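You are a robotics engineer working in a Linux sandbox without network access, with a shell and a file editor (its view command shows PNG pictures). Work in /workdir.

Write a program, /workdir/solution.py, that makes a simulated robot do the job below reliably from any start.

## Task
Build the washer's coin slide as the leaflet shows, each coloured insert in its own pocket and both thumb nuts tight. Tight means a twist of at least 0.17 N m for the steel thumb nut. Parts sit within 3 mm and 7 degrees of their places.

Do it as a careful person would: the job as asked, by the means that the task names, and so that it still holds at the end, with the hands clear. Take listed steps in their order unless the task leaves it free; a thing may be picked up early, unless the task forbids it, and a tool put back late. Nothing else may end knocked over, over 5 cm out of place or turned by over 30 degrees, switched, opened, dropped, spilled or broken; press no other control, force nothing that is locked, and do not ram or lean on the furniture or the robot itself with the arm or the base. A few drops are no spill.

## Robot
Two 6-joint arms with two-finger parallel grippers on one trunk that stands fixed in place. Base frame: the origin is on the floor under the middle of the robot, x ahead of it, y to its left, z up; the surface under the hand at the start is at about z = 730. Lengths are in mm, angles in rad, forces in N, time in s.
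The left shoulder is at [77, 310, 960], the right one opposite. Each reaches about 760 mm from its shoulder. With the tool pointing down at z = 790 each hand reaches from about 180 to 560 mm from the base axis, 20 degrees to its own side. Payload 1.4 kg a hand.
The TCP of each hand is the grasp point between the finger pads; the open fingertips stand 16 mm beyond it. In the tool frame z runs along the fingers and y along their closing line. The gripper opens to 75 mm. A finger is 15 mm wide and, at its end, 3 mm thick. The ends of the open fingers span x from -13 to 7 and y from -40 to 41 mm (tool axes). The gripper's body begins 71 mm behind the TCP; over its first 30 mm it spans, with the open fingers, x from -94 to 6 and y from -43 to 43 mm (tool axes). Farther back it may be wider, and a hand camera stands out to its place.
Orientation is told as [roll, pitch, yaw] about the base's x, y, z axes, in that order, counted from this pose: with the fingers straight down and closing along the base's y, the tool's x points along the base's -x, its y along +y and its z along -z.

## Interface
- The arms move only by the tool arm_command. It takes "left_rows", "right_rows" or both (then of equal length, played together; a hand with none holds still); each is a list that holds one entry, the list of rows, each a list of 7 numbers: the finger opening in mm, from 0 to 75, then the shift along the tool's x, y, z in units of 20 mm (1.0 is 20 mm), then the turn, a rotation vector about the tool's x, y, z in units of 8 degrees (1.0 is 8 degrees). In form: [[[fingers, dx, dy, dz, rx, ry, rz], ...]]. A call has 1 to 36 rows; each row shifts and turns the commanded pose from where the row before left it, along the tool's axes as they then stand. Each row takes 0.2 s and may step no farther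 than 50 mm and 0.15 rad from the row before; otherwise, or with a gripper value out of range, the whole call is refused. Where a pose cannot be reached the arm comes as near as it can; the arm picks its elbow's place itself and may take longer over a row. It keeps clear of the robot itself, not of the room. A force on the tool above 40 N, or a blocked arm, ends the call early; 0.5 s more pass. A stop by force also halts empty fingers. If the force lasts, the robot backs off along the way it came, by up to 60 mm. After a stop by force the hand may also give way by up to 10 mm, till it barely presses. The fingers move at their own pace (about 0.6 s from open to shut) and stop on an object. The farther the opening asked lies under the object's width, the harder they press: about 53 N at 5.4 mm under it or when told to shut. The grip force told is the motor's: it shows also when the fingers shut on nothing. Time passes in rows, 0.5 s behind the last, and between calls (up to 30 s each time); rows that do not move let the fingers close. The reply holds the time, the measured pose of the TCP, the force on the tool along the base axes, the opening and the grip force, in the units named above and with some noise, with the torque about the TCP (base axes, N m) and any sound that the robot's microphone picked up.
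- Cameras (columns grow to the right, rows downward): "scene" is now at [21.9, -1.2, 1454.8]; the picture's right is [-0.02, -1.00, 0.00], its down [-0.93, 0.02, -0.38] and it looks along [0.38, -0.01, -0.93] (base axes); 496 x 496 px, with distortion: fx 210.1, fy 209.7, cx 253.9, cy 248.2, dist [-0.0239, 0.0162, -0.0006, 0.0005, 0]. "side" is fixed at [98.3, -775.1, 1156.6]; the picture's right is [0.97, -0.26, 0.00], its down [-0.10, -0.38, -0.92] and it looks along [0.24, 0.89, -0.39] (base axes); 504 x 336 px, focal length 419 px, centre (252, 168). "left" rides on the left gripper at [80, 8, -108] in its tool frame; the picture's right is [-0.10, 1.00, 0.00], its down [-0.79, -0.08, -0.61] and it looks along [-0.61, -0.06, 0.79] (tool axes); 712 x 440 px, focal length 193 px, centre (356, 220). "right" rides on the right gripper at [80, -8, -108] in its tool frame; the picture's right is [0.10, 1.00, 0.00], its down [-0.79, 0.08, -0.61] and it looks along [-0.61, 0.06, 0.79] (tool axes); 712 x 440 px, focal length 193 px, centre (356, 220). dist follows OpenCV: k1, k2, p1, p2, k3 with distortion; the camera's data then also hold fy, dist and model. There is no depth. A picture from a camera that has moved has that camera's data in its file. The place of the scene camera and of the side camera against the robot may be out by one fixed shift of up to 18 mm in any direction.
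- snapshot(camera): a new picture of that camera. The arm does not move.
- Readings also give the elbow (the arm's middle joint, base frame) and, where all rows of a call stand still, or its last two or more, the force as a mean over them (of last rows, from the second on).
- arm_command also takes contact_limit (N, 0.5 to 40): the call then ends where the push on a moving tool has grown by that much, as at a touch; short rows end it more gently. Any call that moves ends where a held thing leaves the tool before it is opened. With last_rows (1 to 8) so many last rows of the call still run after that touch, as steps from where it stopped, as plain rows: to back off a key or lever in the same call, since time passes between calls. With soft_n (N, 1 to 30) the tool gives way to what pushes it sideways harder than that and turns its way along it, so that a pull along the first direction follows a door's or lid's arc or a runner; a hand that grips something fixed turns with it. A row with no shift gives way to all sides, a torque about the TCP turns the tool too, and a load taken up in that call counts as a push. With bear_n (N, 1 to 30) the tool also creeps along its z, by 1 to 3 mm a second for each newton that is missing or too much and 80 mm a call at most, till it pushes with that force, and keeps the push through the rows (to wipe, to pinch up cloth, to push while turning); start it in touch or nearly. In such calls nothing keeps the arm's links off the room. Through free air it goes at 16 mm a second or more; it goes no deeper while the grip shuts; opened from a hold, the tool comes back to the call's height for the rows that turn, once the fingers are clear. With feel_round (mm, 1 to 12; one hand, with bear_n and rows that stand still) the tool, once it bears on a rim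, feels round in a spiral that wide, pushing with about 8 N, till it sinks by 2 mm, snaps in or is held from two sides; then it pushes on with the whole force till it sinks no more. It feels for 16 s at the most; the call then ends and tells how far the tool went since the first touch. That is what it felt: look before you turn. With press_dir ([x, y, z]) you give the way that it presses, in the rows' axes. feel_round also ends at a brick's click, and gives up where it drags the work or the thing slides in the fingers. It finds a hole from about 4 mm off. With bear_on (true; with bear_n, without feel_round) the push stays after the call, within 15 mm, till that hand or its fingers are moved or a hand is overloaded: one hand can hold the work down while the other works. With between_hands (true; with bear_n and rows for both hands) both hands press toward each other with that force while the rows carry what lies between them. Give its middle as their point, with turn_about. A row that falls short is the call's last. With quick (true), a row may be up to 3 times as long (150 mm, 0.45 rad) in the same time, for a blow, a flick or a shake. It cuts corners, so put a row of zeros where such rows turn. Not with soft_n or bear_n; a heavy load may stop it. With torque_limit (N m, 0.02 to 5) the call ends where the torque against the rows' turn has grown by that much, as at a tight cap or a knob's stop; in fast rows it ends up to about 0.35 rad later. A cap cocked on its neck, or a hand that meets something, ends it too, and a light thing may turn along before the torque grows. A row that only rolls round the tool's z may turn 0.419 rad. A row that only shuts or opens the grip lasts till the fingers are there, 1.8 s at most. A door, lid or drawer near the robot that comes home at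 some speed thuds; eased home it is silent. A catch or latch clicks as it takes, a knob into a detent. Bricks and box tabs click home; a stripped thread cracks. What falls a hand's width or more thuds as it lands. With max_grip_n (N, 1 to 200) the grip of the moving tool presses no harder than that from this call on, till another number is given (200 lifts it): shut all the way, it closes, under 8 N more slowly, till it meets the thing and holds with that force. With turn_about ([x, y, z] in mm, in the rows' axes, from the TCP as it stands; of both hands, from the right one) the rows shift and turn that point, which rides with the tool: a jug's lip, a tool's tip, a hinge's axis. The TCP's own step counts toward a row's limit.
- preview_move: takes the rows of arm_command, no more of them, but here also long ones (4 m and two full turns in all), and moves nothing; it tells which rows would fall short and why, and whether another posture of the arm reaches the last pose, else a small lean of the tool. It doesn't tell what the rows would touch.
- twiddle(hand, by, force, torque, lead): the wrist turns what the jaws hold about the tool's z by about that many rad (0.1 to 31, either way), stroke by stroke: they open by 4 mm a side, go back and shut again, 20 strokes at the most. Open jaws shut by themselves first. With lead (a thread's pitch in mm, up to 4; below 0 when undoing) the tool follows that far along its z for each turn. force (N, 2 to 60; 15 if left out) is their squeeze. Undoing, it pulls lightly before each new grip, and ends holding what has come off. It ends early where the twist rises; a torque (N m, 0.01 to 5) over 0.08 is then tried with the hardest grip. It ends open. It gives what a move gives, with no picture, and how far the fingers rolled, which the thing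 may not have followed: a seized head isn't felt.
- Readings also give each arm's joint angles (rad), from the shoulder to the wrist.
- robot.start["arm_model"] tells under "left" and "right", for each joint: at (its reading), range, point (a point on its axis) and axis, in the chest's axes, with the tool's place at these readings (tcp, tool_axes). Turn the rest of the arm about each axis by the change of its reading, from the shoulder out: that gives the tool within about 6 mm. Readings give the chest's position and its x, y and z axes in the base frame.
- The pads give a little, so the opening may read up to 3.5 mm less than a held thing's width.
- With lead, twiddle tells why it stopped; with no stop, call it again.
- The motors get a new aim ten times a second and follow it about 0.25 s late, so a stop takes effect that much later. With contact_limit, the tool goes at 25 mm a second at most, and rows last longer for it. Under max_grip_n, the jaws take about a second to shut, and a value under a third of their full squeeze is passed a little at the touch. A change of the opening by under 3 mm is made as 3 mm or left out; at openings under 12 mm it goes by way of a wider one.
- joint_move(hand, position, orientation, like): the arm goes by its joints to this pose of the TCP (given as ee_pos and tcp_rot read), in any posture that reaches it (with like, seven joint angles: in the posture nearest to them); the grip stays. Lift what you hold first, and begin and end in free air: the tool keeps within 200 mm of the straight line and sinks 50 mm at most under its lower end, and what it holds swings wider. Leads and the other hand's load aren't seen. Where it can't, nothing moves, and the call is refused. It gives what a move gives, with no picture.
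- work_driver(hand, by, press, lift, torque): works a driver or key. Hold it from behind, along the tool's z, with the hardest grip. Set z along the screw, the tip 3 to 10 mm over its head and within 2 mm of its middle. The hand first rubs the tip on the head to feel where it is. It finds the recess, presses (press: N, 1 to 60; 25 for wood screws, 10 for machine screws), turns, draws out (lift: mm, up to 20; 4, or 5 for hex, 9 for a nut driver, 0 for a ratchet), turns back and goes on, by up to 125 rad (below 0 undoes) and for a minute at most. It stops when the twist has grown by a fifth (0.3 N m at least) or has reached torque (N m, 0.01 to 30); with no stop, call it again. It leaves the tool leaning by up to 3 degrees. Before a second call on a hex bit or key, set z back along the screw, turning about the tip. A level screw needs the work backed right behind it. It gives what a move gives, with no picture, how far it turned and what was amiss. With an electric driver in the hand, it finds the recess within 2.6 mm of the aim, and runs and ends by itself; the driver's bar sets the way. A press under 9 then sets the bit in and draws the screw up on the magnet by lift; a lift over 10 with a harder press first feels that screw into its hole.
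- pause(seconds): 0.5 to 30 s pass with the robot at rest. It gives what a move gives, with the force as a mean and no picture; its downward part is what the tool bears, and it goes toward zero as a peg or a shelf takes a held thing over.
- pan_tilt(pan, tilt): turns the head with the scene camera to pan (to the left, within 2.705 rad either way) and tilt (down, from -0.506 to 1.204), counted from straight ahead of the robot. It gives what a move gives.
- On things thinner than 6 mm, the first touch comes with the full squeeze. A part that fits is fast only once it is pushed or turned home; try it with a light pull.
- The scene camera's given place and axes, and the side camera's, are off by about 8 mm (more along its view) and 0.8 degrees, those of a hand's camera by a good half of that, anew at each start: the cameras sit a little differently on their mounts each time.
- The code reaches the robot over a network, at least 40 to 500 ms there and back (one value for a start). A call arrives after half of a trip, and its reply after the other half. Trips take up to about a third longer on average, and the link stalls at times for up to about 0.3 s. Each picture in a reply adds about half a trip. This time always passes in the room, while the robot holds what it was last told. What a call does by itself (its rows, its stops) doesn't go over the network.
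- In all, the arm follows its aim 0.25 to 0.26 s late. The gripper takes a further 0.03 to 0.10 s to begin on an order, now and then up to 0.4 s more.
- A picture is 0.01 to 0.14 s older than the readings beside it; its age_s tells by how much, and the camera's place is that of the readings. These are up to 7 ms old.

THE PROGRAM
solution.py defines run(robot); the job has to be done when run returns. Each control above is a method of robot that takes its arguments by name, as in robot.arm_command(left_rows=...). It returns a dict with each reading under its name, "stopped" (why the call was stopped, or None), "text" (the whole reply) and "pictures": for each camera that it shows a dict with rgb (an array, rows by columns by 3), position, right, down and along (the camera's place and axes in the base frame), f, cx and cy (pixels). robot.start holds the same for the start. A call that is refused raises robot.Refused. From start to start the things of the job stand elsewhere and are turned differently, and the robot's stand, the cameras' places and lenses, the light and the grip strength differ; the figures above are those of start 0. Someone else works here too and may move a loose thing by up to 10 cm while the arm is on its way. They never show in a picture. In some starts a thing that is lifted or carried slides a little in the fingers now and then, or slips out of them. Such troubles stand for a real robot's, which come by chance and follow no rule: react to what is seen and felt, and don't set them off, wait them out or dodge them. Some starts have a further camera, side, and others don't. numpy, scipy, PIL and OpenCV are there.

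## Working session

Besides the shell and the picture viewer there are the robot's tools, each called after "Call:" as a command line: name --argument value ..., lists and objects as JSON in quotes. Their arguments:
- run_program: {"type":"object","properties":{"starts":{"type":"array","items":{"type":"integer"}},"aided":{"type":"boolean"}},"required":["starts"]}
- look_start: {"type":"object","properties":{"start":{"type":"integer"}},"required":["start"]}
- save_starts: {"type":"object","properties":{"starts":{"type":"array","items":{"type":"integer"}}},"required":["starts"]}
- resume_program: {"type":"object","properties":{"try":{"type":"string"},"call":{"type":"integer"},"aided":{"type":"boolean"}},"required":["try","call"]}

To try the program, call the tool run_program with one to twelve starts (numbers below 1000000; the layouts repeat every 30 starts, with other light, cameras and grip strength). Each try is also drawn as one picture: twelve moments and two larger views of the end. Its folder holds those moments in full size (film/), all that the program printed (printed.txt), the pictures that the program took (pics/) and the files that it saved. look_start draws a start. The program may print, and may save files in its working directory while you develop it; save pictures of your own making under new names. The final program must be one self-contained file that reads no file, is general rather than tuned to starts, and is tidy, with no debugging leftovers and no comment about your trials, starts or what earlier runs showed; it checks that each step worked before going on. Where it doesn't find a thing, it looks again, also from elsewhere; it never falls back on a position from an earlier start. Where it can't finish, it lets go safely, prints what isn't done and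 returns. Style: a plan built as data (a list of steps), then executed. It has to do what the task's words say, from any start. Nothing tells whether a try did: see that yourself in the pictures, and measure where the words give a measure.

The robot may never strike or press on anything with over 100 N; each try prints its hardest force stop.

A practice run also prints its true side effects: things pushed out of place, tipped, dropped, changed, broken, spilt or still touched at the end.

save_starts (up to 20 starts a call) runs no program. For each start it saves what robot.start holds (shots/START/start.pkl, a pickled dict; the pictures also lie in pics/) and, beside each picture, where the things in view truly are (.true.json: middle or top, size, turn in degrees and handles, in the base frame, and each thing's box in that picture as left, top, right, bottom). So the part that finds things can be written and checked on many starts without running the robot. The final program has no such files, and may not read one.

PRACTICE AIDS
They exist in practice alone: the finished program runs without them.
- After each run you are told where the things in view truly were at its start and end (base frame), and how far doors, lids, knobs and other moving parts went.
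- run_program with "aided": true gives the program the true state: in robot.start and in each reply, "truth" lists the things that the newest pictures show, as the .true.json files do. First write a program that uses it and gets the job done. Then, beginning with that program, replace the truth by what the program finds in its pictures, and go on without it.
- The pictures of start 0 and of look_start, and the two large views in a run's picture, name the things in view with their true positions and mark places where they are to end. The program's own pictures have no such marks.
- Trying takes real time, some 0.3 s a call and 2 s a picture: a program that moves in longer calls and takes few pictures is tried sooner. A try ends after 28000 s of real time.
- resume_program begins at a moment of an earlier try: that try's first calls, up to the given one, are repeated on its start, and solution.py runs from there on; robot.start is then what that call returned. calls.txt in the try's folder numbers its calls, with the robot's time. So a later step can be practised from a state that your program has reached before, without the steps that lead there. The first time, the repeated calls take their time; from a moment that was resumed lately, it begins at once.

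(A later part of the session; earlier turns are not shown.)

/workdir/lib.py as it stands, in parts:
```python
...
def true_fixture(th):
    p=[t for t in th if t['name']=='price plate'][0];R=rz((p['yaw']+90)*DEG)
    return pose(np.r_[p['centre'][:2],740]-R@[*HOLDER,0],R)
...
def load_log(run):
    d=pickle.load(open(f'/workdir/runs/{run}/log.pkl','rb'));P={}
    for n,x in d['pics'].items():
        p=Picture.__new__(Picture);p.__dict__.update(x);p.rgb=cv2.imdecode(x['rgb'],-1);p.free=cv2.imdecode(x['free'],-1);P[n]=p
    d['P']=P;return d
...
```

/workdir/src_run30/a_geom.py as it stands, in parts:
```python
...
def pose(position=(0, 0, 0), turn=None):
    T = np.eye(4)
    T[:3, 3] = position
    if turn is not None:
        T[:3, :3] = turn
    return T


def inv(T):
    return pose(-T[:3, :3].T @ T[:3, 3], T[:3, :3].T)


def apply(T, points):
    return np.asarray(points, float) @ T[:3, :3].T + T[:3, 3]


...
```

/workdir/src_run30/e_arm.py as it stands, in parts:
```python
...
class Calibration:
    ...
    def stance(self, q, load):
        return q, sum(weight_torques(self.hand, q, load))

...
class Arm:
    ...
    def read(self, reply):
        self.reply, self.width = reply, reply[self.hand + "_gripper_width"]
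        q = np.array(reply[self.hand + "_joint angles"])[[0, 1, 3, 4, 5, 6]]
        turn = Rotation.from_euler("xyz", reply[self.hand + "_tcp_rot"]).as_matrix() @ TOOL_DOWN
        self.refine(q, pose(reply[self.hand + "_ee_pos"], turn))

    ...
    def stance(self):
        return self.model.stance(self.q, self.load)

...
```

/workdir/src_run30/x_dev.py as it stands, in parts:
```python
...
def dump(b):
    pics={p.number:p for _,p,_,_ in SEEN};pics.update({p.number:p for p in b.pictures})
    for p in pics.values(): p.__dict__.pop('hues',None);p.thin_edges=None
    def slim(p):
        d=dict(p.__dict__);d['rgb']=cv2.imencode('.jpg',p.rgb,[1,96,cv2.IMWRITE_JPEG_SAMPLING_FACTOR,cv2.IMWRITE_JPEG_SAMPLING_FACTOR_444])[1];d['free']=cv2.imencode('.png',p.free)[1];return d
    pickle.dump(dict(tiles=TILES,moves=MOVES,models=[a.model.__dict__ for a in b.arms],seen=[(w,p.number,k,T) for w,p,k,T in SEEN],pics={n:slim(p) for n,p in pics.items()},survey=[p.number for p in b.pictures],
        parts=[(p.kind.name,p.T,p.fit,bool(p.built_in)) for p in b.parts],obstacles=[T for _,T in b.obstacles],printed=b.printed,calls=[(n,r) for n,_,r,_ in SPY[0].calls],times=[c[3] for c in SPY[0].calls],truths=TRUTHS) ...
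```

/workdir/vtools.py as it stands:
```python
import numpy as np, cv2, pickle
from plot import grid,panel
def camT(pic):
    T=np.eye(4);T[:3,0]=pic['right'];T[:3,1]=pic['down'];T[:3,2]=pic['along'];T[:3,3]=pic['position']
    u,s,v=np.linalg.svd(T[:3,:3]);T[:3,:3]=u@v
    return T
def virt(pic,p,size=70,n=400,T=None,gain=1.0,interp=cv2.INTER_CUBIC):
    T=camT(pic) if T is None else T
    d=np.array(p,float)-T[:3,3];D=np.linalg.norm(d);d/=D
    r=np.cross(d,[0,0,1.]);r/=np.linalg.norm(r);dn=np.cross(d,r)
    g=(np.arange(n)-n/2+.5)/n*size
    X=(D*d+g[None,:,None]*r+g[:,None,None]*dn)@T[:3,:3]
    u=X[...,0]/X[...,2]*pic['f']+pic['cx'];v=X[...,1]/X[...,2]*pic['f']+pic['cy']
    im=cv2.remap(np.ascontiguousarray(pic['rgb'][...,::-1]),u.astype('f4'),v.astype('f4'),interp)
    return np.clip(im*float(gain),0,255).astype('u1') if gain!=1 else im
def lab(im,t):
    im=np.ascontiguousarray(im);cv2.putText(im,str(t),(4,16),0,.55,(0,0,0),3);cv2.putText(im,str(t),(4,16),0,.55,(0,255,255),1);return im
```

```bash
cd /workdir; cat > t86.py <<'E'
from lib import *
d=load_log('030_start4')
for n in (50,52,53,58,75,110,112,114,116,118,120,122,124,126,128,130,140,150):
    if n in d['P']:
        p=d['P'][n];print(n,p.pose[:3,3],p.stance[0])
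th=d['truths'][122];B=true_fixture(d['truths'][min(d['truths'])])
for t in th: print(t['name'],apply(inv(B),t['centre']),t['tilt'])
for k in list(range(104,135))+list(range(236,330)):
    n,r=d['calls'][k-1]
    if n!='snapshot': print(k,n,r['left_wrist_force'],r['left_ft_torque'],r['left_ee_pos'],r['left_joint angles'],r['left_elbow'])
E
export OMP_NUM_THREADS=1 OPENBLAS_NUM_THREADS=1; python t86.py
```

```text
50 [-110.09  -18.39   64.53] [ 0.56  0.92  1.42 -0.02  2.03  0.41]
52 [-108.87  -18.7    57.33] [ 0.56  0.94  1.42 -0.04  2.03  0.41]
53 [-111.86  -16.78   63.61] [ 0.56  0.92  1.42 -0.01  2.03  0.41]
58 [-109.1   -19.26   57.48] [ 0.56  0.94  1.42 -0.04  2.03  0.41]
75 [-114.35  -14.84   63.56] [0.56 0.92 1.42 0.01 2.04 0.41]
110 [-95.21 -96.52  61.01] [0.64 1.23 0.74 0.73 2.41 1.02]
112 [-96.11 -96.58  71.19] [0.64 1.24 0.69 0.79 2.41 1.02]
114 [-95.14 -98.24  71.22] [0.64 1.27 0.63 0.83 2.41 1.03]
116 [ -90.74 -102.91   65.76] [0.64 1.32 0.54 0.87 2.41 1.05]
118 [-92.66 -99.79  71.76] [0.64 1.32 0.51 0.92 2.42 1.05]
120 [ -89.57 -101.64   77.11] [0.64 1.42 0.3  1.04 2.42 1.05]
122 [ -91.31 -101.6    63.45] [0.64 1.41 0.36 1.   2.43 1.07]
124 [-95.82 -98.19  70.77] [0.64 1.44 0.28 1.08 2.42 1.05]
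126 [ -96.4  -101.33   64.69] [0.65 1.41 0.36 1.03 2.45 1.07]
128 [ -90.72 -105.05   67.79] [0.64 1.41 0.35 1.01 2.41 1.07]
130 [-98.45 -98.97  70.86] [0.64 1.39 0.37 1.04 2.41 1.07]
140 [-93.22 -98.91  61.89] [0.64 1.31 0.58 0.86 2.44 1.05]
150 [-93.11 -95.15  68.55] [0.63 1.32 0.53 0.91 2.42 1.05]
coin carrier [-152.74  -30.06   25.  ] 0
guide roller [-63.08 244.98   9.  ] 90
guide roller [41.41 28.2  29.  ] 0
guide roller [  9.44 287.47   9.  ] 0
guide roller [ 41.28 -32.83  53.  ] 2
return spring [ 93.49 201.49   8.  ] 0
return spring [124.95 271.43   5.  ] 19
ratchet bar [-226.98   21.56   10.  ] 0
yellow coin insert [-210.75 -287.19   13.  ] 0
black blank insert [-96.06  16.99  13.  ] 0
blue coin insert [-229.13 -240.52   13.  ] 0
green coin insert [ -73.51 -340.02   13.  ] 0
black blank insert [  98.1  -383.03   -6.  ] 90
yellow coin insert [-148.89 -292.36   13.  ] 0
chute cover [-157.17  387.35    8.  ] 3
price plate [-121.8 -290.3   21. ] 0
104 arm_command [9.0, -5.5, -2.6] [0.05, 0.03, 0.03] [590.7, 32.7, 828.7] [0.569, 0.883, 0.0, 1.396, 0.037, 2.053, 0.433] [249.0, 178.9, 1128.0]
106 arm_command [-0.9, -1.0, 2.7] [0.0, -0.01, 0.09] [590.7, 35.5, 806.1] [0.56, 0.922, 0.0, 1.419, -0.023, 2.026, 0.41] [255.0, 178.0, 1120.1]
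108 arm_command [-5.0, 2.7, 2.7] [-0.05, -0.03, 0.06] [589.1, 34.4, 802.2] [0.562, 0.927, 0.0, 1.419, -0.021, 2.028, 0.408] [255.9, 177.0, 1117.8]
109 arm_command [0.8, -0.2, -3.6] [-0.09, -0.08, 0.05] [589.7, 34.1, 804.5] [0.564, 0.923, 0.0, 1.417, -0.021, 2.028, 0.405] [255.0, 177.0, 1118.9]
111 arm_command [-3.0, 2.8, 3.3] [0.09, 0.12, -0.08] [591.4, 33.0, 799.4] [0.562, 0.937, 0.0, 1.419, -0.044, 2.028, 0.41] [257.0, 176.0, 1115.9]
113 arm_command [4.9, -2.1, -4.0] [-0.02, -0.01, -0.03] [588.7, 35.6, 805.8] [0.562, 0.918, 0.0, 1.419, -0.012, 2.028, 0.408] [255.0, 178.2, 1120.1]
115 arm_command [-0.4, -0.3, -0.9] [0.08, 0.03, -0.05] [588.4, 35.0, 805.0] [0.562, 0.92, 0.0, 1.419, -0.012, 2.028, 0.41] [255.0, 177.0, 1119.9]
116 arm_command [-0.3, 0.4, -0.4] [0.08, 0.05, -0.06] [589.8, 34.2, 805.9] [0.562, 0.92, 0.0, 1.419, -0.019, 2.028, 0.412] [255.0, 177.0, 1119.9]
118 arm_command [-4.5, 2.5, 4.1] [0.06, 0.12, -0.08] [590.9, 33.0, 799.7] [0.564, 0.937, 0.0, 1.419, -0.042, 2.028, 0.414] [257.1, 176.1, 1116.1]
120 arm_command [3.8, -2.5, -3.9] [-0.07, -0.05, -0.01] [587.5, 36.4, 804.7] [0.562, 0.918, 0.0, 1.419, -0.002, 2.028, 0.412] [255.1, 178.1, 1120.1]
122 arm_command [2.8, -2.6, -1.1] [0.04, 0.09, -0.05] [588.4, 34.9, 805.2] [0.564, 0.92, 0.0, 1.419, -0.012, 2.028, 0.412] [255.0, 177.0, 1120.0]
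124 arm_command [-3.4, 2.1, 3.6] [0.11, 0.07, -0.09] [590.8, 33.2, 799.4] [0.564, 0.937, 0.0, 1.419, -0.042, 2.03, 0.415] [257.1, 176.1, 1116.0]
126 arm_command [6.4, -3.4, -4.1] [-0.01, 0.04, -0.09] [587.7, 37.2, 806.5] [0.562, 0.915, 0.0, 1.419, 0.0, 2.035, 0.414] [253.8, 177.9, 1121.1]
128 arm_command [1.5, -1.2, -1.5] [0.04, 0.05, -0.01] [589.0, 36.7, 806.6] [0.562, 0.916, 0.0, 1.419, -0.009, 2.035, 0.414] [253.8, 177.9, 1121.1]
130 arm_command [-3.9, 2.4, 3.1] [0.04, 0.06, -0.01] [591.1, 34.9, 799.2] [0.562, 0.939, 0.0, 1.419, -0.04, 2.035, 0.414] [257.0, 176.1, 1116.0]
132 arm_command [5.1, -2.2, -4.3] [0.02, -0.02, -0.06] [587.2, 36.8, 807.1] [0.562, 0.913, 0.0, 1.419, 0.005, 2.035, 0.419] [253.8, 178.0, 1120.9]
134 arm_command [-3.4, 2.4, 3.5] [0.1, 0.11, -0.07] [590.6, 34.9, 799.9] [0.562, 0.935, 0.0, 1.419, -0.033, 2.035, 0.421] [257.0, 176.0, 1117.0]
236 arm_command [1.6, -1.5, 1.9] [-0.02, -0.03, 0.05] [587.3, 29.3, 826.9] [0.644, 1.185, 0.0, 0.749, 0.771, 2.421, 1.03] [272.0, 140.9, 1059.0]
238 arm_command [-8.8, 7.5, 1.7] [-0.04, -0.04, 0.02] [588.2, 30.1, 807.1] [0.635, 1.206, 0.0, 0.775, 0.719, 2.395, 1.005] [274.1, 141.9, 1054.0]
240 arm_command [1.1, -0.7, -0.1] [0.01, 0.1, -0.08] [589.0, 29.8, 810.5] [0.641, 1.204, 0.0, 0.775, 0.716, 2.414, 1.007] [274.0, 141.0, 1055.1]
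241 arm_command [3.1, -1.7, -1.7] [0.05, 0.04, -0.05] [589.5, 28.8, 810.3] [0.641, 1.204, 0.0, 0.777, 0.716, 2.412, 1.033] [274.0, 141.0, 1055.1]
243 arm_command [-4.0, 3.6, 3.3] [0.01, 0.04, 0.04] [590.7, 28.4, 804.7] [0.641, 1.223, 0.0, 0.761, 0.707, 2.412, 1.005] [275.0, 140.1, 1050.0]
245 arm_command [4.3, -2.6, -2.8] [0.04, -0.07, -0.06] [590.3, 29.2, 815.9] [0.639, 1.201, 0.0, 0.763, 0.728, 2.409, 1.007] [274.0, 141.0, 1055.9]
247 arm_command [-4.4, 4.2, 1.3] [0.05, 0.01, -0.05] [590.3, 28.7, 814.0] [0.639, 1.204, 0.0, 0.761, 0.728, 2.41, 1.021] [274.1, 141.0, 1054.9]
248 arm_command [-7.9, 6.0, 0.9] [-0.08, -0.03, 0.08] [588.5, 29.4, 808.1] [0.641, 1.215, 0.0, 0.761, 0.728, 2.41, 1.018] [273.9, 139.9, 1052.0]
249 arm_command [2.8, -2.7, -3.4] [-0.01, -0.05, -0.01] [590.6, 29.0, 813.7] [0.639, 1.208, 0.0, 0.754, 0.733, 2.41, 1.019] [274.0, 140.9, 1054.1]
251 arm_command [0.7, -0.1, 2.0] [0.01, 0.09, -0.04] [590.4, 29.0, 804.7] [0.641, 1.232, 0.0, 0.742, 0.73, 2.414, 1.019] [275.9, 138.9, 1048.0]
253 arm_command [-1.4, 1.2, -3.6] [0.03, -0.11, 0.06] [587.1, 30.8, 810.4] [0.639, 1.222, 0.0, 0.733, 0.768, 2.407, 1.019] [274.8, 140.1, 1050.1]
255 arm_command [-1.2, 0.3, -0.1] [0.01, 0.01, 0.06] [590.1, 28.4, 814.0] [0.639, 1.223, 0.0, 0.719, 0.761, 2.409, 1.016] [274.8, 140.1, 1050.1]
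256 arm_command [-10.8, 10.1, 1.3] [-0.12, -0.09, 0.04] [589.9, 29.0, 805.7] [0.641, 1.246, 0.0, 0.705, 0.763, 2.41, 1.012] [276.8, 139.0, 1044.0]
257 arm_command [2.1, -1.4, -3.4] [0.0, 0.02, -0.07] [590.4, 29.0, 815.8] [0.639, 1.236, 0.0, 0.686, 0.792, 2.41, 1.023] [275.9, 138.9, 1047.0]
259 arm_command [-6.1, 5.7, 1.7] [0.06, 0.03, -0.03] [591.5, 28.6, 814.1] [0.639, 1.239, 0.0, 0.686, 0.784, 2.41, 1.023] [277.1, 139.0, 1046.0]
260 arm_command [-6.5, 6.1, 1.7] [0.03, -0.06, 0.12] [589.6, 28.9, 809.6] [0.639, 1.246, 0.0, 0.686, 0.784, 2.407, 1.0] [277.2, 139.1, 1044.1]
261 arm_command [-4.6, 4.0, -0.4] [0.01, -0.03, -0.04] [592.1, 27.7, 813.2] [0.639, 1.244, 0.0, 0.677, 0.785, 2.407, 1.012] [277.2, 139.1, 1044.1]
263 arm_command [-6.3, 5.9, -0.9] [0.0, -0.03, -0.04] [589.6, 28.3, 815.0] [0.639, 1.246, 0.0, 0.665, 0.812, 2.407, 1.028] [277.2, 139.1, 1044.1]
264 arm_command [-11.0, 9.0, 0.3] [-0.06, 0.05, -0.13] [590.8, 27.5, 808.2] [0.639, 1.269, 0.0, 0.644, 0.813, 2.409, 1.045] [278.0, 138.1, 1037.9]
265 arm_command [-1.6, 1.0, -4.4] [-0.11, -0.08, 0.05] [591.1, 27.5, 814.8] [0.639, 1.264, 0.0, 0.63, 0.831, 2.409, 1.028] [277.8, 137.9, 1040.0]
267 arm_command [-5.2, 4.6, 1.6] [-0.04, 0.03, 0.07] [590.9, 28.3, 813.4] [0.639, 1.269, 0.0, 0.627, 0.831, 2.409, 1.012] [277.9, 137.9, 1038.9]
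268 arm_command [-9.8, 7.9, 1.5] [0.03, -0.01, -0.01] [591.4, 28.1, 810.7] [0.639, 1.278, 0.0, 0.616, 0.833, 2.409, 1.014] [278.9, 137.0, 1035.9]
269 arm_command [-6.3, 5.8, -1.0] [-0.08, 0.03, -0.07] [591.4, 27.9, 814.1] [0.639, 1.278, 0.0, 0.606, 0.848, 2.41, 1.038] [278.8, 137.1, 1036.7]
271 arm_command [-11.5, 10.6, 0.5] [-0.08, -0.07, 0.03] [592.3, 27.6, 811.9] [0.639, 1.288, 0.0, 0.593, 0.846, 2.41, 1.014] [279.9, 137.1, 1033.8]
272 arm_command [6.1, -5.7, -0.1] [0.05, 0.05, -0.03] [594.0, 25.0, 820.9] [0.639, 1.285, 0.0, 0.565, 0.869, 2.41, 1.045] [278.9, 137.1, 1035.0]
273 arm_command [-10.5, 9.2, 1.5] [-0.05, -0.06, 0.02] [592.1, 27.5, 813.7] [0.639, 1.299, 0.0, 0.56, 0.878, 2.41, 1.044] [280.1, 136.0, 1031.0]
274 arm_command [-2.8, 3.0, 2.4] [0.03, 0.15, -0.06] [594.2, 25.8, 807.4] [0.639, 1.319, 0.0, 0.543, 0.871, 2.412, 1.054] [280.9, 136.0, 1025.1]
276 arm_command [-2.6, 2.6, -2.9] [-0.18, -0.02, -0.02] [593.2, 29.1, 823.0] [0.639, 1.293, 0.0, 0.541, 0.902, 2.426, 1.052] [279.9, 137.2, 1032.0]
278 arm_command [-2.4, 1.7, 1.8] [0.03, -0.02, 0.04] [592.9, 27.4, 820.9] [0.641, 1.307, 0.0, 0.52, 0.913, 2.421, 1.052] [279.8, 136.1, 1029.1]
279 arm_command [1.9, -1.4, 2.1] [0.05, -0.05, 0.05] [591.6, 28.3, 814.1] [0.639, 1.321, 0.0, 0.513, 0.918, 2.416, 1.052] [280.9, 135.1, 1025.1]
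280 arm_command [-8.3, 7.4, 2.0] [-0.18, -0.02, -0.06] [591.7, 29.6, 813.5] [0.639, 1.325, 0.0, 0.508, 0.922, 2.423, 1.052] [281.9, 134.9, 1024.0]
282 arm_command [-9.7, 8.7, 0.8] [-0.14, -0.08, 0.04] [588.8, 30.8, 808.7] [0.641, 1.34, 0.0, 0.494, 0.941, 2.423, 1.051] [282.2, 135.0, 1020.1]
283 arm_command [5.4, -4.4, -0.2] [0.05, 0.07, -0.01] [593.6, 28.5, 818.3] [0.639, 1.337, 0.0, 0.468, 0.942, 2.423, 1.052] [282.0, 135.2, 1021.1]
284 arm_command [-8.7, 7.7, 1.0] [0.0, -0.02, -0.05] [589.7, 30.5, 810.3] [0.641, 1.354, 0.0, 0.457, 0.962, 2.423, 1.052] [283.0, 134.1, 1016.9]
286 arm_command [-4.7, 4.8, -0.9] [-0.14, -0.1, 0.04] [594.0, 27.6, 818.7] [0.639, 1.368, 0.0, 0.403, 0.977, 2.423, 1.037] [284.0, 134.2, 1013.1]
287 arm_command [0.7, -1.5, 1.6] [-0.04, 0.08, -0.09] [592.9, 28.5, 816.1] [0.639, 1.407, 0.0, 0.332, 1.03, 2.426, 1.07] [285.0, 132.8, 1002.9]
288 arm_command [1.2, -0.5, 1.6] [-0.05, 0.01, 0.03] [593.5, 27.8, 819.0] [0.641, 1.417, 0.0, 0.3, 1.044, 2.424, 1.054] [285.0, 131.9, 1000.1]
290 arm_command [-2.3, 0.5, 0.3] [-0.01, -0.01, -0.04] [592.1, 29.5, 815.7] [0.639, 1.415, 0.0, 0.312, 1.047, 2.424, 1.072] [285.0, 132.9, 1001.0]
291 arm_command [-3.7, 2.4, 1.6] [-0.03, -0.01, 0.03] [590.5, 30.5, 814.8] [0.639, 1.415, 0.0, 0.314, 1.054, 2.424, 1.07] [285.0, 131.9, 1001.0]
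292 arm_command [-2.6, -0.1, 2.2] [-0.01, -0.16, 0.08] [591.8, 29.1, 812.0] [0.639, 1.438, 0.0, 0.281, 1.058, 2.421, 1.049] [285.9, 131.9, 995.0]
294 arm_command [1.4, 0.3, -1.4] [-0.14, 0.02, -0.04] [590.3, 30.6, 814.7] [0.639, 1.428, 0.0, 0.291, 1.07, 2.426, 1.079] [286.0, 131.9, 997.9]
295 arm_command [1.9, -0.9, 2.1] [-0.06, 0.04, 0.04] [588.8, 32.3, 808.4] [0.641, 1.435, 0.0, 0.3, 1.061, 2.429, 1.049] [286.2, 132.0, 996.2]
296 arm_command [-1.8, 1.3, -2.0] [0.05, -0.06, 0.0] [590.8, 30.3, 825.1] [0.639, 1.4, 0.0, 0.309, 1.07, 2.424, 1.072] [285.1, 132.9, 1005.0]
297 arm_command [-7.1, 5.2, 1.5] [-0.07, 0.02, -0.07] [592.1, 29.6, 805.0] [0.639, 1.414, 0.0, 0.361, 1.005, 2.429, 1.073] [285.0, 131.7, 1001.1]
299 arm_command [-0.2, 0.5, -0.8] [0.03, -0.03, -0.04] [594.6, 29.3, 835.0] [0.637, 1.386, 0.0, 0.304, 1.065, 2.429, 1.072] [284.8, 134.0, 1009.0]
301 arm_command [-4.1, 2.8, 2.0] [0.01, -0.05, -0.01] [587.6, 31.9, 814.6] [0.639, 1.405, 0.0, 0.333, 1.063, 2.419, 1.077] [285.1, 132.8, 1004.1]
302 arm_command [-4.2, 1.4, 1.9] [-0.07, 0.03, -0.11] [589.1, 32.6, 809.8] [0.639, 1.438, 0.0, 0.284, 1.077, 2.431, 1.084] [286.1, 132.0, 995.0]
303 arm_command [-2.1, 0.6, -1.2] [0.01, -0.09, 0.08] [588.4, 32.2, 810.8] [0.639, 1.438, 0.0, 0.283, 1.079, 2.421, 1.049] [286.1, 132.0, 995.0]
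305 arm_command [0.8, 0.8, -0.9] [-0.09, 0.06, -0.06] [588.4, 33.1, 814.3] [0.639, 1.438, 0.0, 0.267, 1.096, 2.428, 1.077] [286.1, 132.0, 995.0]
306 arm_command [-0.4, 0.0, 1.2] [0.01, 0.11, -0.08] [588.6, 34.1, 808.2] [0.644, 1.443, 0.0, 0.291, 1.073, 2.457, 1.079] [286.1, 130.9, 993.0]
307 arm_command [-0.8, -0.3, -0.9] [-0.02, -0.13, 0.05] [592.9, 28.8, 828.2] [0.646, 1.415, 0.0, 0.276, 1.072, 2.45, 1.061] [283.9, 131.1, 1001.1]
309 arm_command [4.9, -5.2, 1.8] [0.0, 0.1, -0.07] [587.3, 33.9, 807.9] [0.648, 1.403, 0.0, 0.379, 1.025, 2.471, 1.084] [284.1, 131.1, 1003.9]
310 arm_command [-2.4, 1.7, -2.1] [-0.02, -0.05, 0.04] [587.9, 29.8, 817.3] [0.648, 1.375, 0.0, 0.394, 1.016, 2.443, 1.058] [283.1, 132.2, 1010.9]
311 arm_command [-3.3, 2.7, 1.9] [-0.06, 0.05, -0.04] [587.7, 30.3, 807.6] [0.648, 1.412, 0.0, 0.358, 1.028, 2.45, 1.068] [284.0, 131.1, 1002.1]
313 arm_command [-3.1, 0.8, -0.7] [0.06, -0.11, -0.04] [592.7, 35.3, 828.2] [0.628, 1.398, 0.0, 0.295, 1.086, 2.416, 1.073] [287.0, 134.9, 1004.9]
314 arm_command [-4.4, 3.3, 1.6] [0.08, 0.0, -0.04] [588.1, 36.0, 808.0] [0.63, 1.422, 0.0, 0.318, 1.073, 2.414, 1.089] [287.2, 134.0, 999.0]
315 arm_command [7.0, -5.1, -2.6] [0.14, 0.01, 0.0] [590.3, 34.0, 813.9] [0.63, 1.382, 0.0, 0.377, 1.033, 2.409, 1.091] [285.9, 134.9, 1009.0]
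317 arm_command [-4.5, 2.9, 1.6] [0.03, -0.13, 0.02] [593.5, 29.2, 824.6] [0.63, 1.4, 0.0, 0.3, 1.061, 2.393, 1.063] [285.9, 134.9, 1004.9]
318 arm_command [0.4, -1.1, 1.7] [0.02, 0.02, -0.02] [588.0, 34.0, 808.9] [0.634, 1.417, 0.0, 0.328, 1.059, 2.416, 1.066] [285.9, 133.1, 1000.0]
319 joint_move [4.1, -4.3, -0.7] [-0.03, 0.09, -0.02] [588.1, 34.0, 809.3] [0.635, 1.412, 0.0, 0.34, 1.052, 2.417, 1.066] [286.0, 134.1, 1002.3]
320 arm_command [-4.3, 3.4, 1.4] [0.01, -0.1, -0.01] [593.6, 28.0, 807.4] [0.635, 1.414, 0.0, 0.346, 1.009, 2.412, 1.075] [286.1, 133.1, 1000.9]
322 arm_command [-2.2, 1.2, -1.2] [-0.08, 0.0, -0.03] [586.2, 32.6, 816.0] [0.639, 1.382, 0.0, 0.37, 1.052, 2.416, 1.075] [284.1, 133.0, 1009.2]
324 arm_command [1.7, -2.0, 1.1] [0.03, 0.09, -0.04] [587.7, 30.0, 809.5] [0.641, 1.395, 0.0, 0.372, 1.03, 2.416, 1.075] [284.1, 133.1, 1006.0]
325 arm_command [6.8, -5.1, -0.9] [0.06, -0.05, 0.05] [587.8, 31.0, 808.9] [0.639, 1.391, 0.0, 0.38, 1.021, 2.416, 1.056] [285.1, 133.1, 1007.0]
326 arm_command [-0.5, 2.0, -2.2] [0.05, -0.05, 0.02] [585.5, 31.5, 810.0] [0.639, 1.391, 0.0, 0.375, 1.044, 2.409, 1.075] [285.1, 133.1, 1007.0]
328 arm_command [7.5, -5.6, -0.1] [-0.03, 0.14, -0.07] [589.5, 31.2, 809.2] [0.639, 1.386, 0.0, 0.396, 1.007, 2.424, 1.075] [284.1, 132.9, 1009.0]
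329 arm_command [7.1, -5.0, -2.1] [0.12, -0.04, 0.04] [586.6, 31.6, 814.6] [0.639, 1.384, 0.0, 0.372, 1.045, 2.412, 1.073] [284.1, 132.9, 1009.0]
```

View /workdir/runs/030_start4/film/05_563s.png

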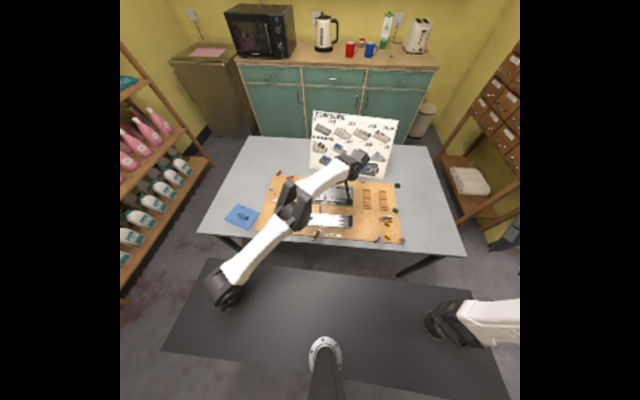

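```bash
cd /workdir; sed -n 75,170p src/a_geom.py; cat > t87.py <<'E'
from lib import *
import re
rows=[]
for r in sorted(glob.glob('runs/02[2-9]_*')+glob.glob('runs/030_*')):
    if not os.path.exists(r+'/log.pkl'): continue
    d=pickle.load(open(r+'/log.pkl','rb'));cur=None
    for l in open(r+'/notes.txt'):
        w=l.split()
        if len(w)<2 or not w[0].isdigit(): continue
        if w[1]=='MOVE':
            hand='left' if ' left ' in l else 'right';cur=dict(run=r[5:],k=int(w[0]),kind=w[3],hand=hand,final='True True' in l,downs=0,hov=0,tilt=float(re.findall(r'\[(\S+) \S+ \S+\]',l)[-1]))
        elif cur and w[1]=='width': cur['qp']=d['calls'][int(w[0])-1][1][cur['hand']+'_joint angles'][3];cur['np']=int(w[0])-cur['k']
        elif cur and w[1]=='arrive' and 'q' not in cur: cur['q']=d['calls'][int(w[0])-2][1][cur['hand']+'_joint angles'][3];cur['k1']=int(w[0])
        elif cur and w[1]=='down': cur['downs']+=1
        elif cur and w[1]=='hover': cur['hov']+=1
        elif cur and w[1] in('placed','MISHAP'):
            if 'q' in cur: cur['n']=int(w[0])-cur['k1'];rows.append(cur)
            cur=None
pickle.dump(rows,open('rows.pkl','wb'))
F=[r for r in rows if r['final']]
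for lo,hi in ((0,.7),(.7,.9),(.9,1.1),(1.1,1.3),(1.3,1.6),(1.6,2),(2,4)):
    s=[r for r in F if lo<=r['q']<hi];p=[r for r in rows if lo<=r.get('qp',-1)<hi]
    if s: print(lo,hi,len(s),'calls',np.mean([r['n'] for r in s]).round(1),'hov/down',np.mean([r['hov']/max(r['downs'],1) for r in s]).round(2),'| picks',len(p),np.mean([r['np'] for r in p]).round(1))
for r in sorted(F,key=lambda r:-r['n'])[:25]: print(r)
print([ (r['kind'],r['q'],r['n']) for r in F if r['q']<1.0])
E
export OMP_NUM_THREADS=1 OPENBLAS_NUM_THREADS=1; python t87.py
```

```text
def twist_between(T, T0, pivot):
    """The twist about the pivot that takes T0 to T."""
    D = T @ inv(T0)
    return np.r_[apply(D, pivot) - pivot, rotvec(D[:3, :3])]


def doubts(turn, shifts, turns):
    """The covariance of a twist, given as spreads along the axes of a frame."""
    frame = np.kron(np.eye(2), turn)
    return frame @ np.diag(np.r_[shifts, turns] ** 2) @ frame.T


def unit(v):
    v = np.asarray(v, float)
    return v / (np.linalg.norm(v, axis=-1, keepdims=True) + 1e-12)


def wrap(a):
    return (a + math.pi) % (2 * math.pi) - math.pi


def tool_turn(yaw, tilt=0.0):
    """Fingers down, closing level; they lean by tilt toward the heading yaw."""
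    return rz(yaw) @ ry(-tilt) @ TOOL_DOWN


# ---------------------------------------------------------------- kinematics

SIDE = {"left": 1.0, "right": -1.0}
JOINT_LOW = np.array([-2.583, -1.536, 0.035, -1.536, 0.035, -2.059])
JOINT_HIGH = np.array([3.019, 2.059, 3.054, 1.536, 3.107, 2.059])
UPPER_ARM, FOREARM, FOREARM_BEND = 264.0, math.hypot(245, 60), math.atan2(60, 245)
WRIST, WRIST_TO_TCP = 74.0, np.array([44.0, 0.0, 166.2])


def chain(hand, q):
    """Tool pose, and a point and the axis of each joint, at the joint angles q."""
    s = SIDE[hand]
    R = rz(-s * q[0])
    foot = np.array([60.0, 300.0 * s, 960.0])
    pitch_axis = R[:, 1]
    shoulder = foot + 20 * R[:, 0]
    elbow = shoulder + R @ ry(q[1]) @ [0, 0, UPPER_ARM]
    cuff = elbow + R @ ry(q[1] + q[2] - FOREARM_BEND) @ [0, 0, FOREARM]
    R = R @ ry(q[1] + q[2] + q[3])
    wrist = cuff + WRIST * R[:, 2]
    swing_axis = -s * R[:, 0]
    R = R @ rx(-s * q[4]) @ ry(q[5])
    roll_axis = R[:, 1]
    R = R @ rx(s * math.pi / 2)
    points = np.array([foot, shoulder, elbow, cuff, wrist, wrist])
    axes = np.array([[0, 0, -s], pitch_axis, pitch_axis, pitch_axis, swing_axis, roll_axis])
    return pose(wrist + R @ WRIST_TO_TCP, R), points, axes


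def forward(hand, q):
    """Tool poses at joint angles (..., 6)."""
    s, (heading, lift, elbow, cuff, swing, roll) = SIDE[hand], np.reshape(q, (-1, 6)).T
    slopes = np.array([lift, lift + elbow - FOREARM_BEND, lift + elbow + cuff])
    out, up = ([UPPER_ARM, FOREARM, WRIST] @ f(slopes) for f in (np.sin, np.cos))
    T = np.tile(HOME, (len(out), 1, 1))
    if len(T):
        T[:, :3, :3] = (Rotation.from_euler("ZYX", np.c_[-s * heading, slopes[2], -s * swing])
                        * Rotation.from_rotvec(np.outer(roll, [0, 1, 0]))).as_matrix() @ rx(s * math.pi / 2)
    wrist = np.c_[60 + (20 + out) * np.cos(heading), s * (300 - (20 + out) * np.sin(heading)), 960 + up]
    T[:, :3, 3] = wrist + T[:, :3, :3] @ WRIST_TO_TCP
    return T.reshape(np.shape(q)[:-1] + (4, 4))


def jacobian(hand, q):
    T, points, axes = chain(hand, q)
    return np.vstack([np.cross(axes, T[:3, 3] - points).T, axes.T])


def inverse(hand, T, offsets=np.zeros(6)):
    """Joint readings for tool poses (..., 4, 4), and how far (rad) they stay inside the limits."""
    s = SIDE[hand]
    R = T[..., :3, :3]
    w = T[..., :3, 3] - R @ WRIST_TO_TCP - [60.0, 300.0 * s, 960.0]
    heading = np.arctan2(w[..., 1], w[..., 0])
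    c, n = np.cos(heading)[..., None], np.sin(heading)[..., None]
    out, side, up = c * R[..., 0, :] + n * R[..., 1, :], c * R[..., 1, :] - n * R[..., 0, :], R[..., 2, :]
    pitch = np.arctan2(out[..., 2], up[..., 2]) % (2 * math.pi)
    swing = np.arccos(np.clip(-s * side[..., 2], -1, 1))
    across = np.cos(pitch)[..., None] * out - np.sin(pitch)[..., None] * up
    roll = np.arctan2(s * across[..., 1], across[..., 0])
    a = np.hypot(w[..., 0], w[..., 1]) - 20 - WRIST * np.sin(pitch)
    b = w[..., 2] - WRIST * np.cos(pitch)
    cos_bend = (a * a + b * b - UPPER_ARM ** 2 - FOREARM ** 2) / (2 * UPPER_ARM * FOREARM)
    bend = np.arccos(np.clip(cos_bend, -1, 1))
    lift = np.arctan2(a, b) - np.arctan2(FOREARM * np.sin(bend), UPPER_ARM + FOREARM * np.cos(bend))
    elbow = bend + FOREARM_BEND
    q = np.stack([-s * heading, lift, elbow, pitch - lift - elbow, swing, roll], -1) - offsets
    room = np.minimum(q - JOINT_LOW, JOINT_HIGH - q).min(-1)
    stretch = 0.7 * (bend - np.maximum(cos_bend - 1, 0) - 0.2 - max(offsets[2], 0))
    return q, np.minimum(room, stretch)Traceback (most recent call last):
  File "/workdir/t87.py", line 6, in <module>
    d=pickle.load(open(r+'/log.pkl','rb'));cur=None
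EOFError: Ran out of input
```

```bash
cd /workdir; sed -i "s/    if not os.path.exists(r+'\/log.pkl'): continue/    if not os.path.exists(r+'\/log.pkl') or os.path.getsize(r+'\/log.pkl')<1000: continue/" t87.py; export OMP_NUM_THREADS=1 OPENBLAS_NUM_THREADS=1; python t87.py
```

```text
Traceback (most recent call last):
  File "/workdir/t87.py", line 6, in <module>
    d=pickle.load(open(r+'/log.pkl','rb'));cur=None
EOFError: Ran out of input
```

```bash
cd /workdir; ls -la runs/0[23]*/log.pkl | awk '{print $5,$9}' | tr '\n' ';'; python - <<'E'
s=open('/workdir/t87.py').read()
s=s.replace("    d=pickle.load(open(r+'/log.pkl','rb'));cur=None\n","    try: d=pickle.load(open(r+'/log.pkl','rb'));cur=None\n    except Exception: continue\n")
open('/workdir/t87.py','w').write(s)
E
export OMP_NUM_THREADS=1 OPENBLAS_NUM_THREADS=1; python t87.py; df -h /workdir | tail -1
```

```text
23024796 runs/020_start12/log.pkl;13933115 runs/020_start14/log.pkl;15965531 runs/020_start2/log.pkl;10833298 runs/022_start14/log.pkl;12008496 runs/022_start2/log.pkl;48459579 runs/023_start31/log.pkl;43914720 runs/023_start35/log.pkl;98873469 runs/024_start18/log.pkl;54631357 runs/024_start22/log.pkl;62852856 runs/024_start24/log.pkl;5561306 runs/025_start16/log.pkl;7985005 runs/025_start30/log.pkl;6233325 runs/025_start34/log.pkl;5533962 runs/025_start41/log.pkl;6163502 runs/025_start54/log.pkl;5645769 runs/025_start58/log.pkl;46450596 runs/026_start16/log.pkl;41629123 runs/026_start18/log.pkl;54569747 runs/026_start28/log.pkl;28716603 runs/026_start9/log.pkl;18946051 runs/027_start37/log.pkl;47957702 runs/027_start39/log.pkl;36963962 runs/027_start42/log.pkl;55581222 runs/027_start56/log.pkl;68878263 runs/028_start33/log.pkl;43001178 runs/028_start36/log.pkl;46925270 runs/028_start40/log.pkl;64845678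 runs/028_start43/log.pkl;63702833 runs/028_start60/log.pkl;44430787 runs/028_start67/log.pkl;22349568 runs/029_start11/log.pkl;21418872 runs/029_start33/log.pkl;17373934 runs/029_start4/log.pkl;12412705 runs/029_start8/log.pkl;40760612 runs/030_start11/log.pkl;43388329 runs/030_start15/log.pkl;35147376 runs/030_start17/log.pkl;45370989 runs/030_start19/log.pkl;67399900 runs/030_start4/log.pkl;45265232 runs/030_start8/log.pkl;0 0.7 5 calls 23.4 hov/down 2.93 | picks 4 15.2
0.7 0.9 50 calls 28.2 hov/down 2.64 | picks 18 10.6
0.9 1.1 154 calls 21.2 hov/down 2.31 | picks 74 8.9
1.1 1.3 81 calls 25.0 hov/down 2.38 | picks 63 8.9
1.3 1.6 61 calls 30.1 hov/down 2.6 | picks 70 9.2
1.6 2 47 calls 15.8 hov/down 2.23 | picks 91 8.5
2 4 16 calls 34.4 hov/down 2.53 | picks 148 9.4
{'run': '028_start60', 'k': 281, 'kind': 'spring', 'hand': 'left', 'final': True, 'downs': 13, 'hov': 62, 'tilt': -0.13, 'qp': 0.812, 'np': 19, 'q': 1.182, 'k1': 304, 'n': 283}
{'run': '024_start18', 'k': 175, 'kind': 'carrier', 'hand': 'right', 'final': True, 'downs': 9, 'hov': 45, 'tilt': -0.0, 'qp': 2.265, 'np': 19, 'q': 1.536, 'k1': 198, 'n': 192}
{'run': '024_start18', 'k': 550, 'kind': 'bar', 'hand': 'right', 'final': True, 'downs': 8, 'hov': 41, 'tilt': -0.87, 'qp': 1.121, 'np': 19, 'q': 2.262, 'k1': 573, 'n': 190}
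{'run': '030_start4', 'k': 226, 'kind': 'roller', 'hand': 'left', 'final': True, 'downs': 9, 'hov': 39, 'tilt': -0.79, 'qp': 1.71, 'np': 7, 'q': 0.749, 'k1': 237, 'n': 181}
{'run': '024_start18', 'k': 1466, 'kind': 'insert', 'hand': 'right', 'final': True, 'downs': 8, 'hov': 40, 'tilt': -0.13, 'qp': 1.578, 'np': 18, 'q': 1.517, 'k1': 1488, 'n': 174}
{'run': '024_start18', 'k': 997, 'kind': 'insert', 'hand': 'right', 'final': True, 'downs': 8, 'hov': 40, 'tilt': 0.0, 'qp': 1.492, 'np': 16, 'q': 1.3, 'k1': 1017, 'n': 168}
{'run': '024_start24', 'k': 654, 'kind': 'insert', 'hand': 'right', 'final': True, 'downs': 9, 'hov': 43, 'tilt': -0.26, 'qp': 2.002, 'np': 10, 'q': 1.178, 'k1': 668, 'n': 150}
{'run': '029_start33', 'k': 111, 'kind': 'plate', 'hand': 'right', 'final': True, 'downs': 15, 'hov': 37, 'tilt': -0.61, 'qp': 2.67, 'np': 13, 'q': 0.901, 'k1': 128, 'n': 150}
{'run': '028_start43', 'k': 54, 'kind': 'roller', 'hand': 'left', 'final': True, 'downs': 12, 'hov': 31, 'tilt': -0.61, 'qp': 2.281, 'np': 8, 'q': 0.824, 'k1': 66, 'n': 125}
{'run': '027_start39', 'k': 848, 'kind': 'plate', 'hand': 'right', 'final': True, 'downs': 6, 'hov': 26, 'tilt': -0.26, 'qp': 2.463, 'np': 7, 'q': 0.939, 'k1': 859, 'n': 121}
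{'run': '026_start9', 'k': 196, 'kind': 'carrier', 'hand': 'right', 'final': True, 'downs': 10, 'hov': 30, 'tilt': 0.0, 'qp': 2.154, 'np': 13, 'q': 1.353, 'k1': 213, 'n': 119}
{'run': '024_start18', 'k': 1320, 'kind': 'insert', 'hand': 'right', 'final': True, 'downs': 5, 'hov': 25, 'tilt': -0.87, 'qp': 1.381, 'np': 18, 'q': 2.471, 'k1': 1342, 'n': 117}
{'run': '024_start18', 'k': 1937, 'kind': 'plate', 'hand': 'right', 'final': True, 'downs': 5, 'hov': 25, 'tilt': -0.26, 'qp': 2.587, 'np': 15, 'q': 1.061, 'k1': 1956, 'n': 115}
{'run': '030_start4', 'k': 1113, 'kind': 'plate', 'hand': 'left', 'final': True, 'downs': 9, 'hov': 25, 'tilt': -0.79, 'qp': 0.908, 'np': 8, 'q': 0.962, 'k1': 1125, 'n': 112}
{'run': '030_start4', 'k': 91, 'kind': 'roller', 'hand': 'left', 'final': True, 'downs': 14, 'hov': 27, 'tilt': -0.79, 'qp': 0.728, 'np': 10, 'q': 1.396, 'k1': 105, 'n': 100}
{'run': '030_start8', 'k': 310, 'kind': 'spring', 'hand': 'left', 'final': True, 'downs': 8, 'hov': 21, 'tilt': -0.5, 'qp': 0.834, 'np': 10, 'q': 0.805, 'k1': 324, 'n': 91}
{'run': '024_start22', 'k': 183, 'kind': 'carrier', 'hand': 'right', 'final': True, 'downs': 8, 'hov': 21, 'tilt': -0.61, 'qp': 1.44, 'np': 10, 'q': 1.141, 'k1': 197, 'n': 88}
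{'run': '027_start56', 'k': 194, 'kind': 'carrier', 'hand': 'right', 'final': True, 'downs': 8, 'hov': 22, 'tilt': -0.0, 'qp': 2.037, 'np': 7, 'q': 1.255, 'k1': 205, 'n': 85}
{'run': '028_start43', 'k': 251, 'kind': 'roller', 'hand': 'right', 'final': True, 'downs': 12, 'hov': 20, 'tilt': -0.61, 'qp': 1.189, 'np': 8, 'q': 1.066, 'k1': 263, 'n': 73}
{'run': '028_start33', 'k': 510, 'kind': 'insert', 'hand': 'left', 'final': True, 'downs': 8, 'hov': 18, 'tilt': -0.71, 'qp': 1.203, 'np': 10, 'q': 1.33, 'k1': 524, 'n': 72}
{'run': '024_start18', 'k': 1700, 'kind': 'insert', 'hand': 'right', 'final': True, 'downs': 3, 'hov': 15, 'tilt': -0.87, 'qp': 2.445, 'np': 16, 'q': 2.618, 'k1': 1720, 'n': 71}
{'run': '026_start28', 'k': 160, 'kind': 'carrier', 'hand': 'left', 'final': True, 'downs': 4, 'hov': 15, 'tilt': -0.0, 'qp': 1.899, 'np': 7, 'q': 0.88, 'k1': 171, 'n': 71}
{'run': '030_start4', 'k': 569, 'kind': 'spring', 'hand': 'left', 'final': True, 'downs': 8, 'hov': 16, 'tilt': -0.38, 'qp': 0.977, 'np': 10, 'q': 0.96, 'k1': 583, 'n': 68}
{'run': '024_start18', 'k': 417, 'kind': 'carrier', 'hand': 'right', 'final': True, 'downs': 3, 'hov': 15, 'tilt': 0.0, 'qp': 1.984, 'np': 19, 'q': 1.424, 'k1': 440, 'n': 67}
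{'run': '026_start18', 'k': 256, 'kind': 'bar', 'hand': 'right', 'final': True, 'downs': 7, 'hov': 15, 'tilt': 0.0, 'qp': 2.035, 'np': 8, 'q': 1.145, 'k1': 268, 'n': 59}
[('roller', 0.88, 11), ('roller', 0.96, 31), ('roller', 0.682, 17), ('roller', 0.998, 9), ('roller', 0.892, 15), ('insert', 0.871, 37), ('nut', 0.965, 26), ('roller', 0.949, 12), ('roller', 0.922, 39), ('spring', 0.794, 19), ('spring', 0.939, 9), ('spring', 0.878, 27), ('insert', 0.763, 20), ('nut', 0.915, 23), ('nut', 0.986, 10), ('plate', 0.911, 13), ('roller', 0.97, 13), ('carrier', 0.852, 16), ('insert', 0.974, 17), ('insert', 0.993, 11), ('plate', 0.86, 17), ('roller', 0.897, 9), ('roller', 0.96, 12), ('plate', 0.845, 11), ('carrier', 0.88, 71), ('insert', 0.888, 12), ('insert', 0.948, 11), ('roller', 0.911, 12), ('roller', 0.874, 17), ('roller', 0.771, 34), ('roller', 0.902, 12), ('bar', 0.983, 19), ('nut', 0.983, 18), ('plate', 0.939, 121), ('insert', 0.716, 21), ('plate', 0.939, 12), ('bar', 0.859, 29), ('insert', 0.984, 39), ('insert', 0.698, 51), ('insert', 0.99, 18), ('nut', 0.972, 7), ('roller', 0.983, 13), ('roller', 0.895, 12), ('roller', 0.96, 17), ('roller', 0.796, 30), ('bar', 0.857, 13), ('spring', 0.672, 15), ('insert', 0.817, 31), ('cover', 0.93, 15), ('plate', 0.902, 26), ('roller', 0.962, 11), ('roller', 0.867, 11), ('carrier', 0.986, 34), ('bar', 0.963, 28), ('spring', 0.866, 50), ('spring', 0.951, 23), ('insert', 0.717, 12), ('insert', 0.932, 11), ('cover', 0.986, 12), ('nut', 0.997, 17), ('plate', 0.946, 13), ('roller', 0.979, 17), ('spring', 0.778, 27), ('spring', 0.967, 11), ('cover', 0.885, 19), ('roller', 0.824, 125), ('roller', 0.826, 17), ('bar', 0.991, 12), ('spring', 0.86, 18), ('spring', 0.923, 17), ('insert', 0.974, 16), ('insert', 0.73, 16), ('insert', 0.991, 24), ('cover',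 0.812, 32), ('nut', 0.934, 34), ('nut', 0.86, 9), ('carrier', 0.85, 23), ('spring', 0.813, 18), ('insert', 0.976, 11), ('insert', 0.972, 21), ('roller', 0.873, 17), ('roller', 0.784, 13), ('spring', 0.949, 15), ('cover', 0.93, 35), ('cover', 0.962, 20), ('plate', 0.901, 150), ('plate', 0.901, 26), ('cover', 0.815, 17), ('plate', 0.984, 18), ('cover', 0.929, 19), ('plate', 0.927, 15), ('plate', 0.937, 21), ('roller', 0.976, 34), ('carrier', 0.829, 29), ('insert', 0.967, 9), ('insert', 0.92, 13), ('cover', 0.941, 12), ('nut', 0.916, 25), ('roller', 0.929, 12), ('bar', 0.953, 41), ('insert', 0.929, 11), ('insert', 0.99, 21), ('nut', 0.96, 15), ('spring', 0.977, 11), ('roller', 0.995, 15), ('bar', 0.997, 19), ('spring', 0.897, 15), ('spring', 0.723, 35), ('insert', 0.848, 30), ('insert', 0.873, 28), ('cover', 0.667, 23), ('nut', 0.85, 31), ('roller', 0.937, 11), ('roller', 0.749, 181), ('roller', 0.915, 21), ('carrier', 0.955, 19), ('spring', 0.869, 15), ('spring', 0.96, 68), ('insert', 0.977, 19), ('insert', 0.935, 11), ('insert', 0.757, 12), ('cover', 0.794, 17), ('nut', 0.873, 11), ('plate', 0.962, 112), ('roller', 0.846, 20), ('roller', 0.93, 24), ('carrier', 0.915, 31), ('spring', 0.805, 91), ('insert', 0.792, 20), ('insert', 0.532, 11), ('insert', 0.932, 15), ('insert', 0.997, 16), ('cover', 0.922, 16), ('plate', 0.92, 31)]
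/dev/vda        252G  9.3G   72G  12% /
```

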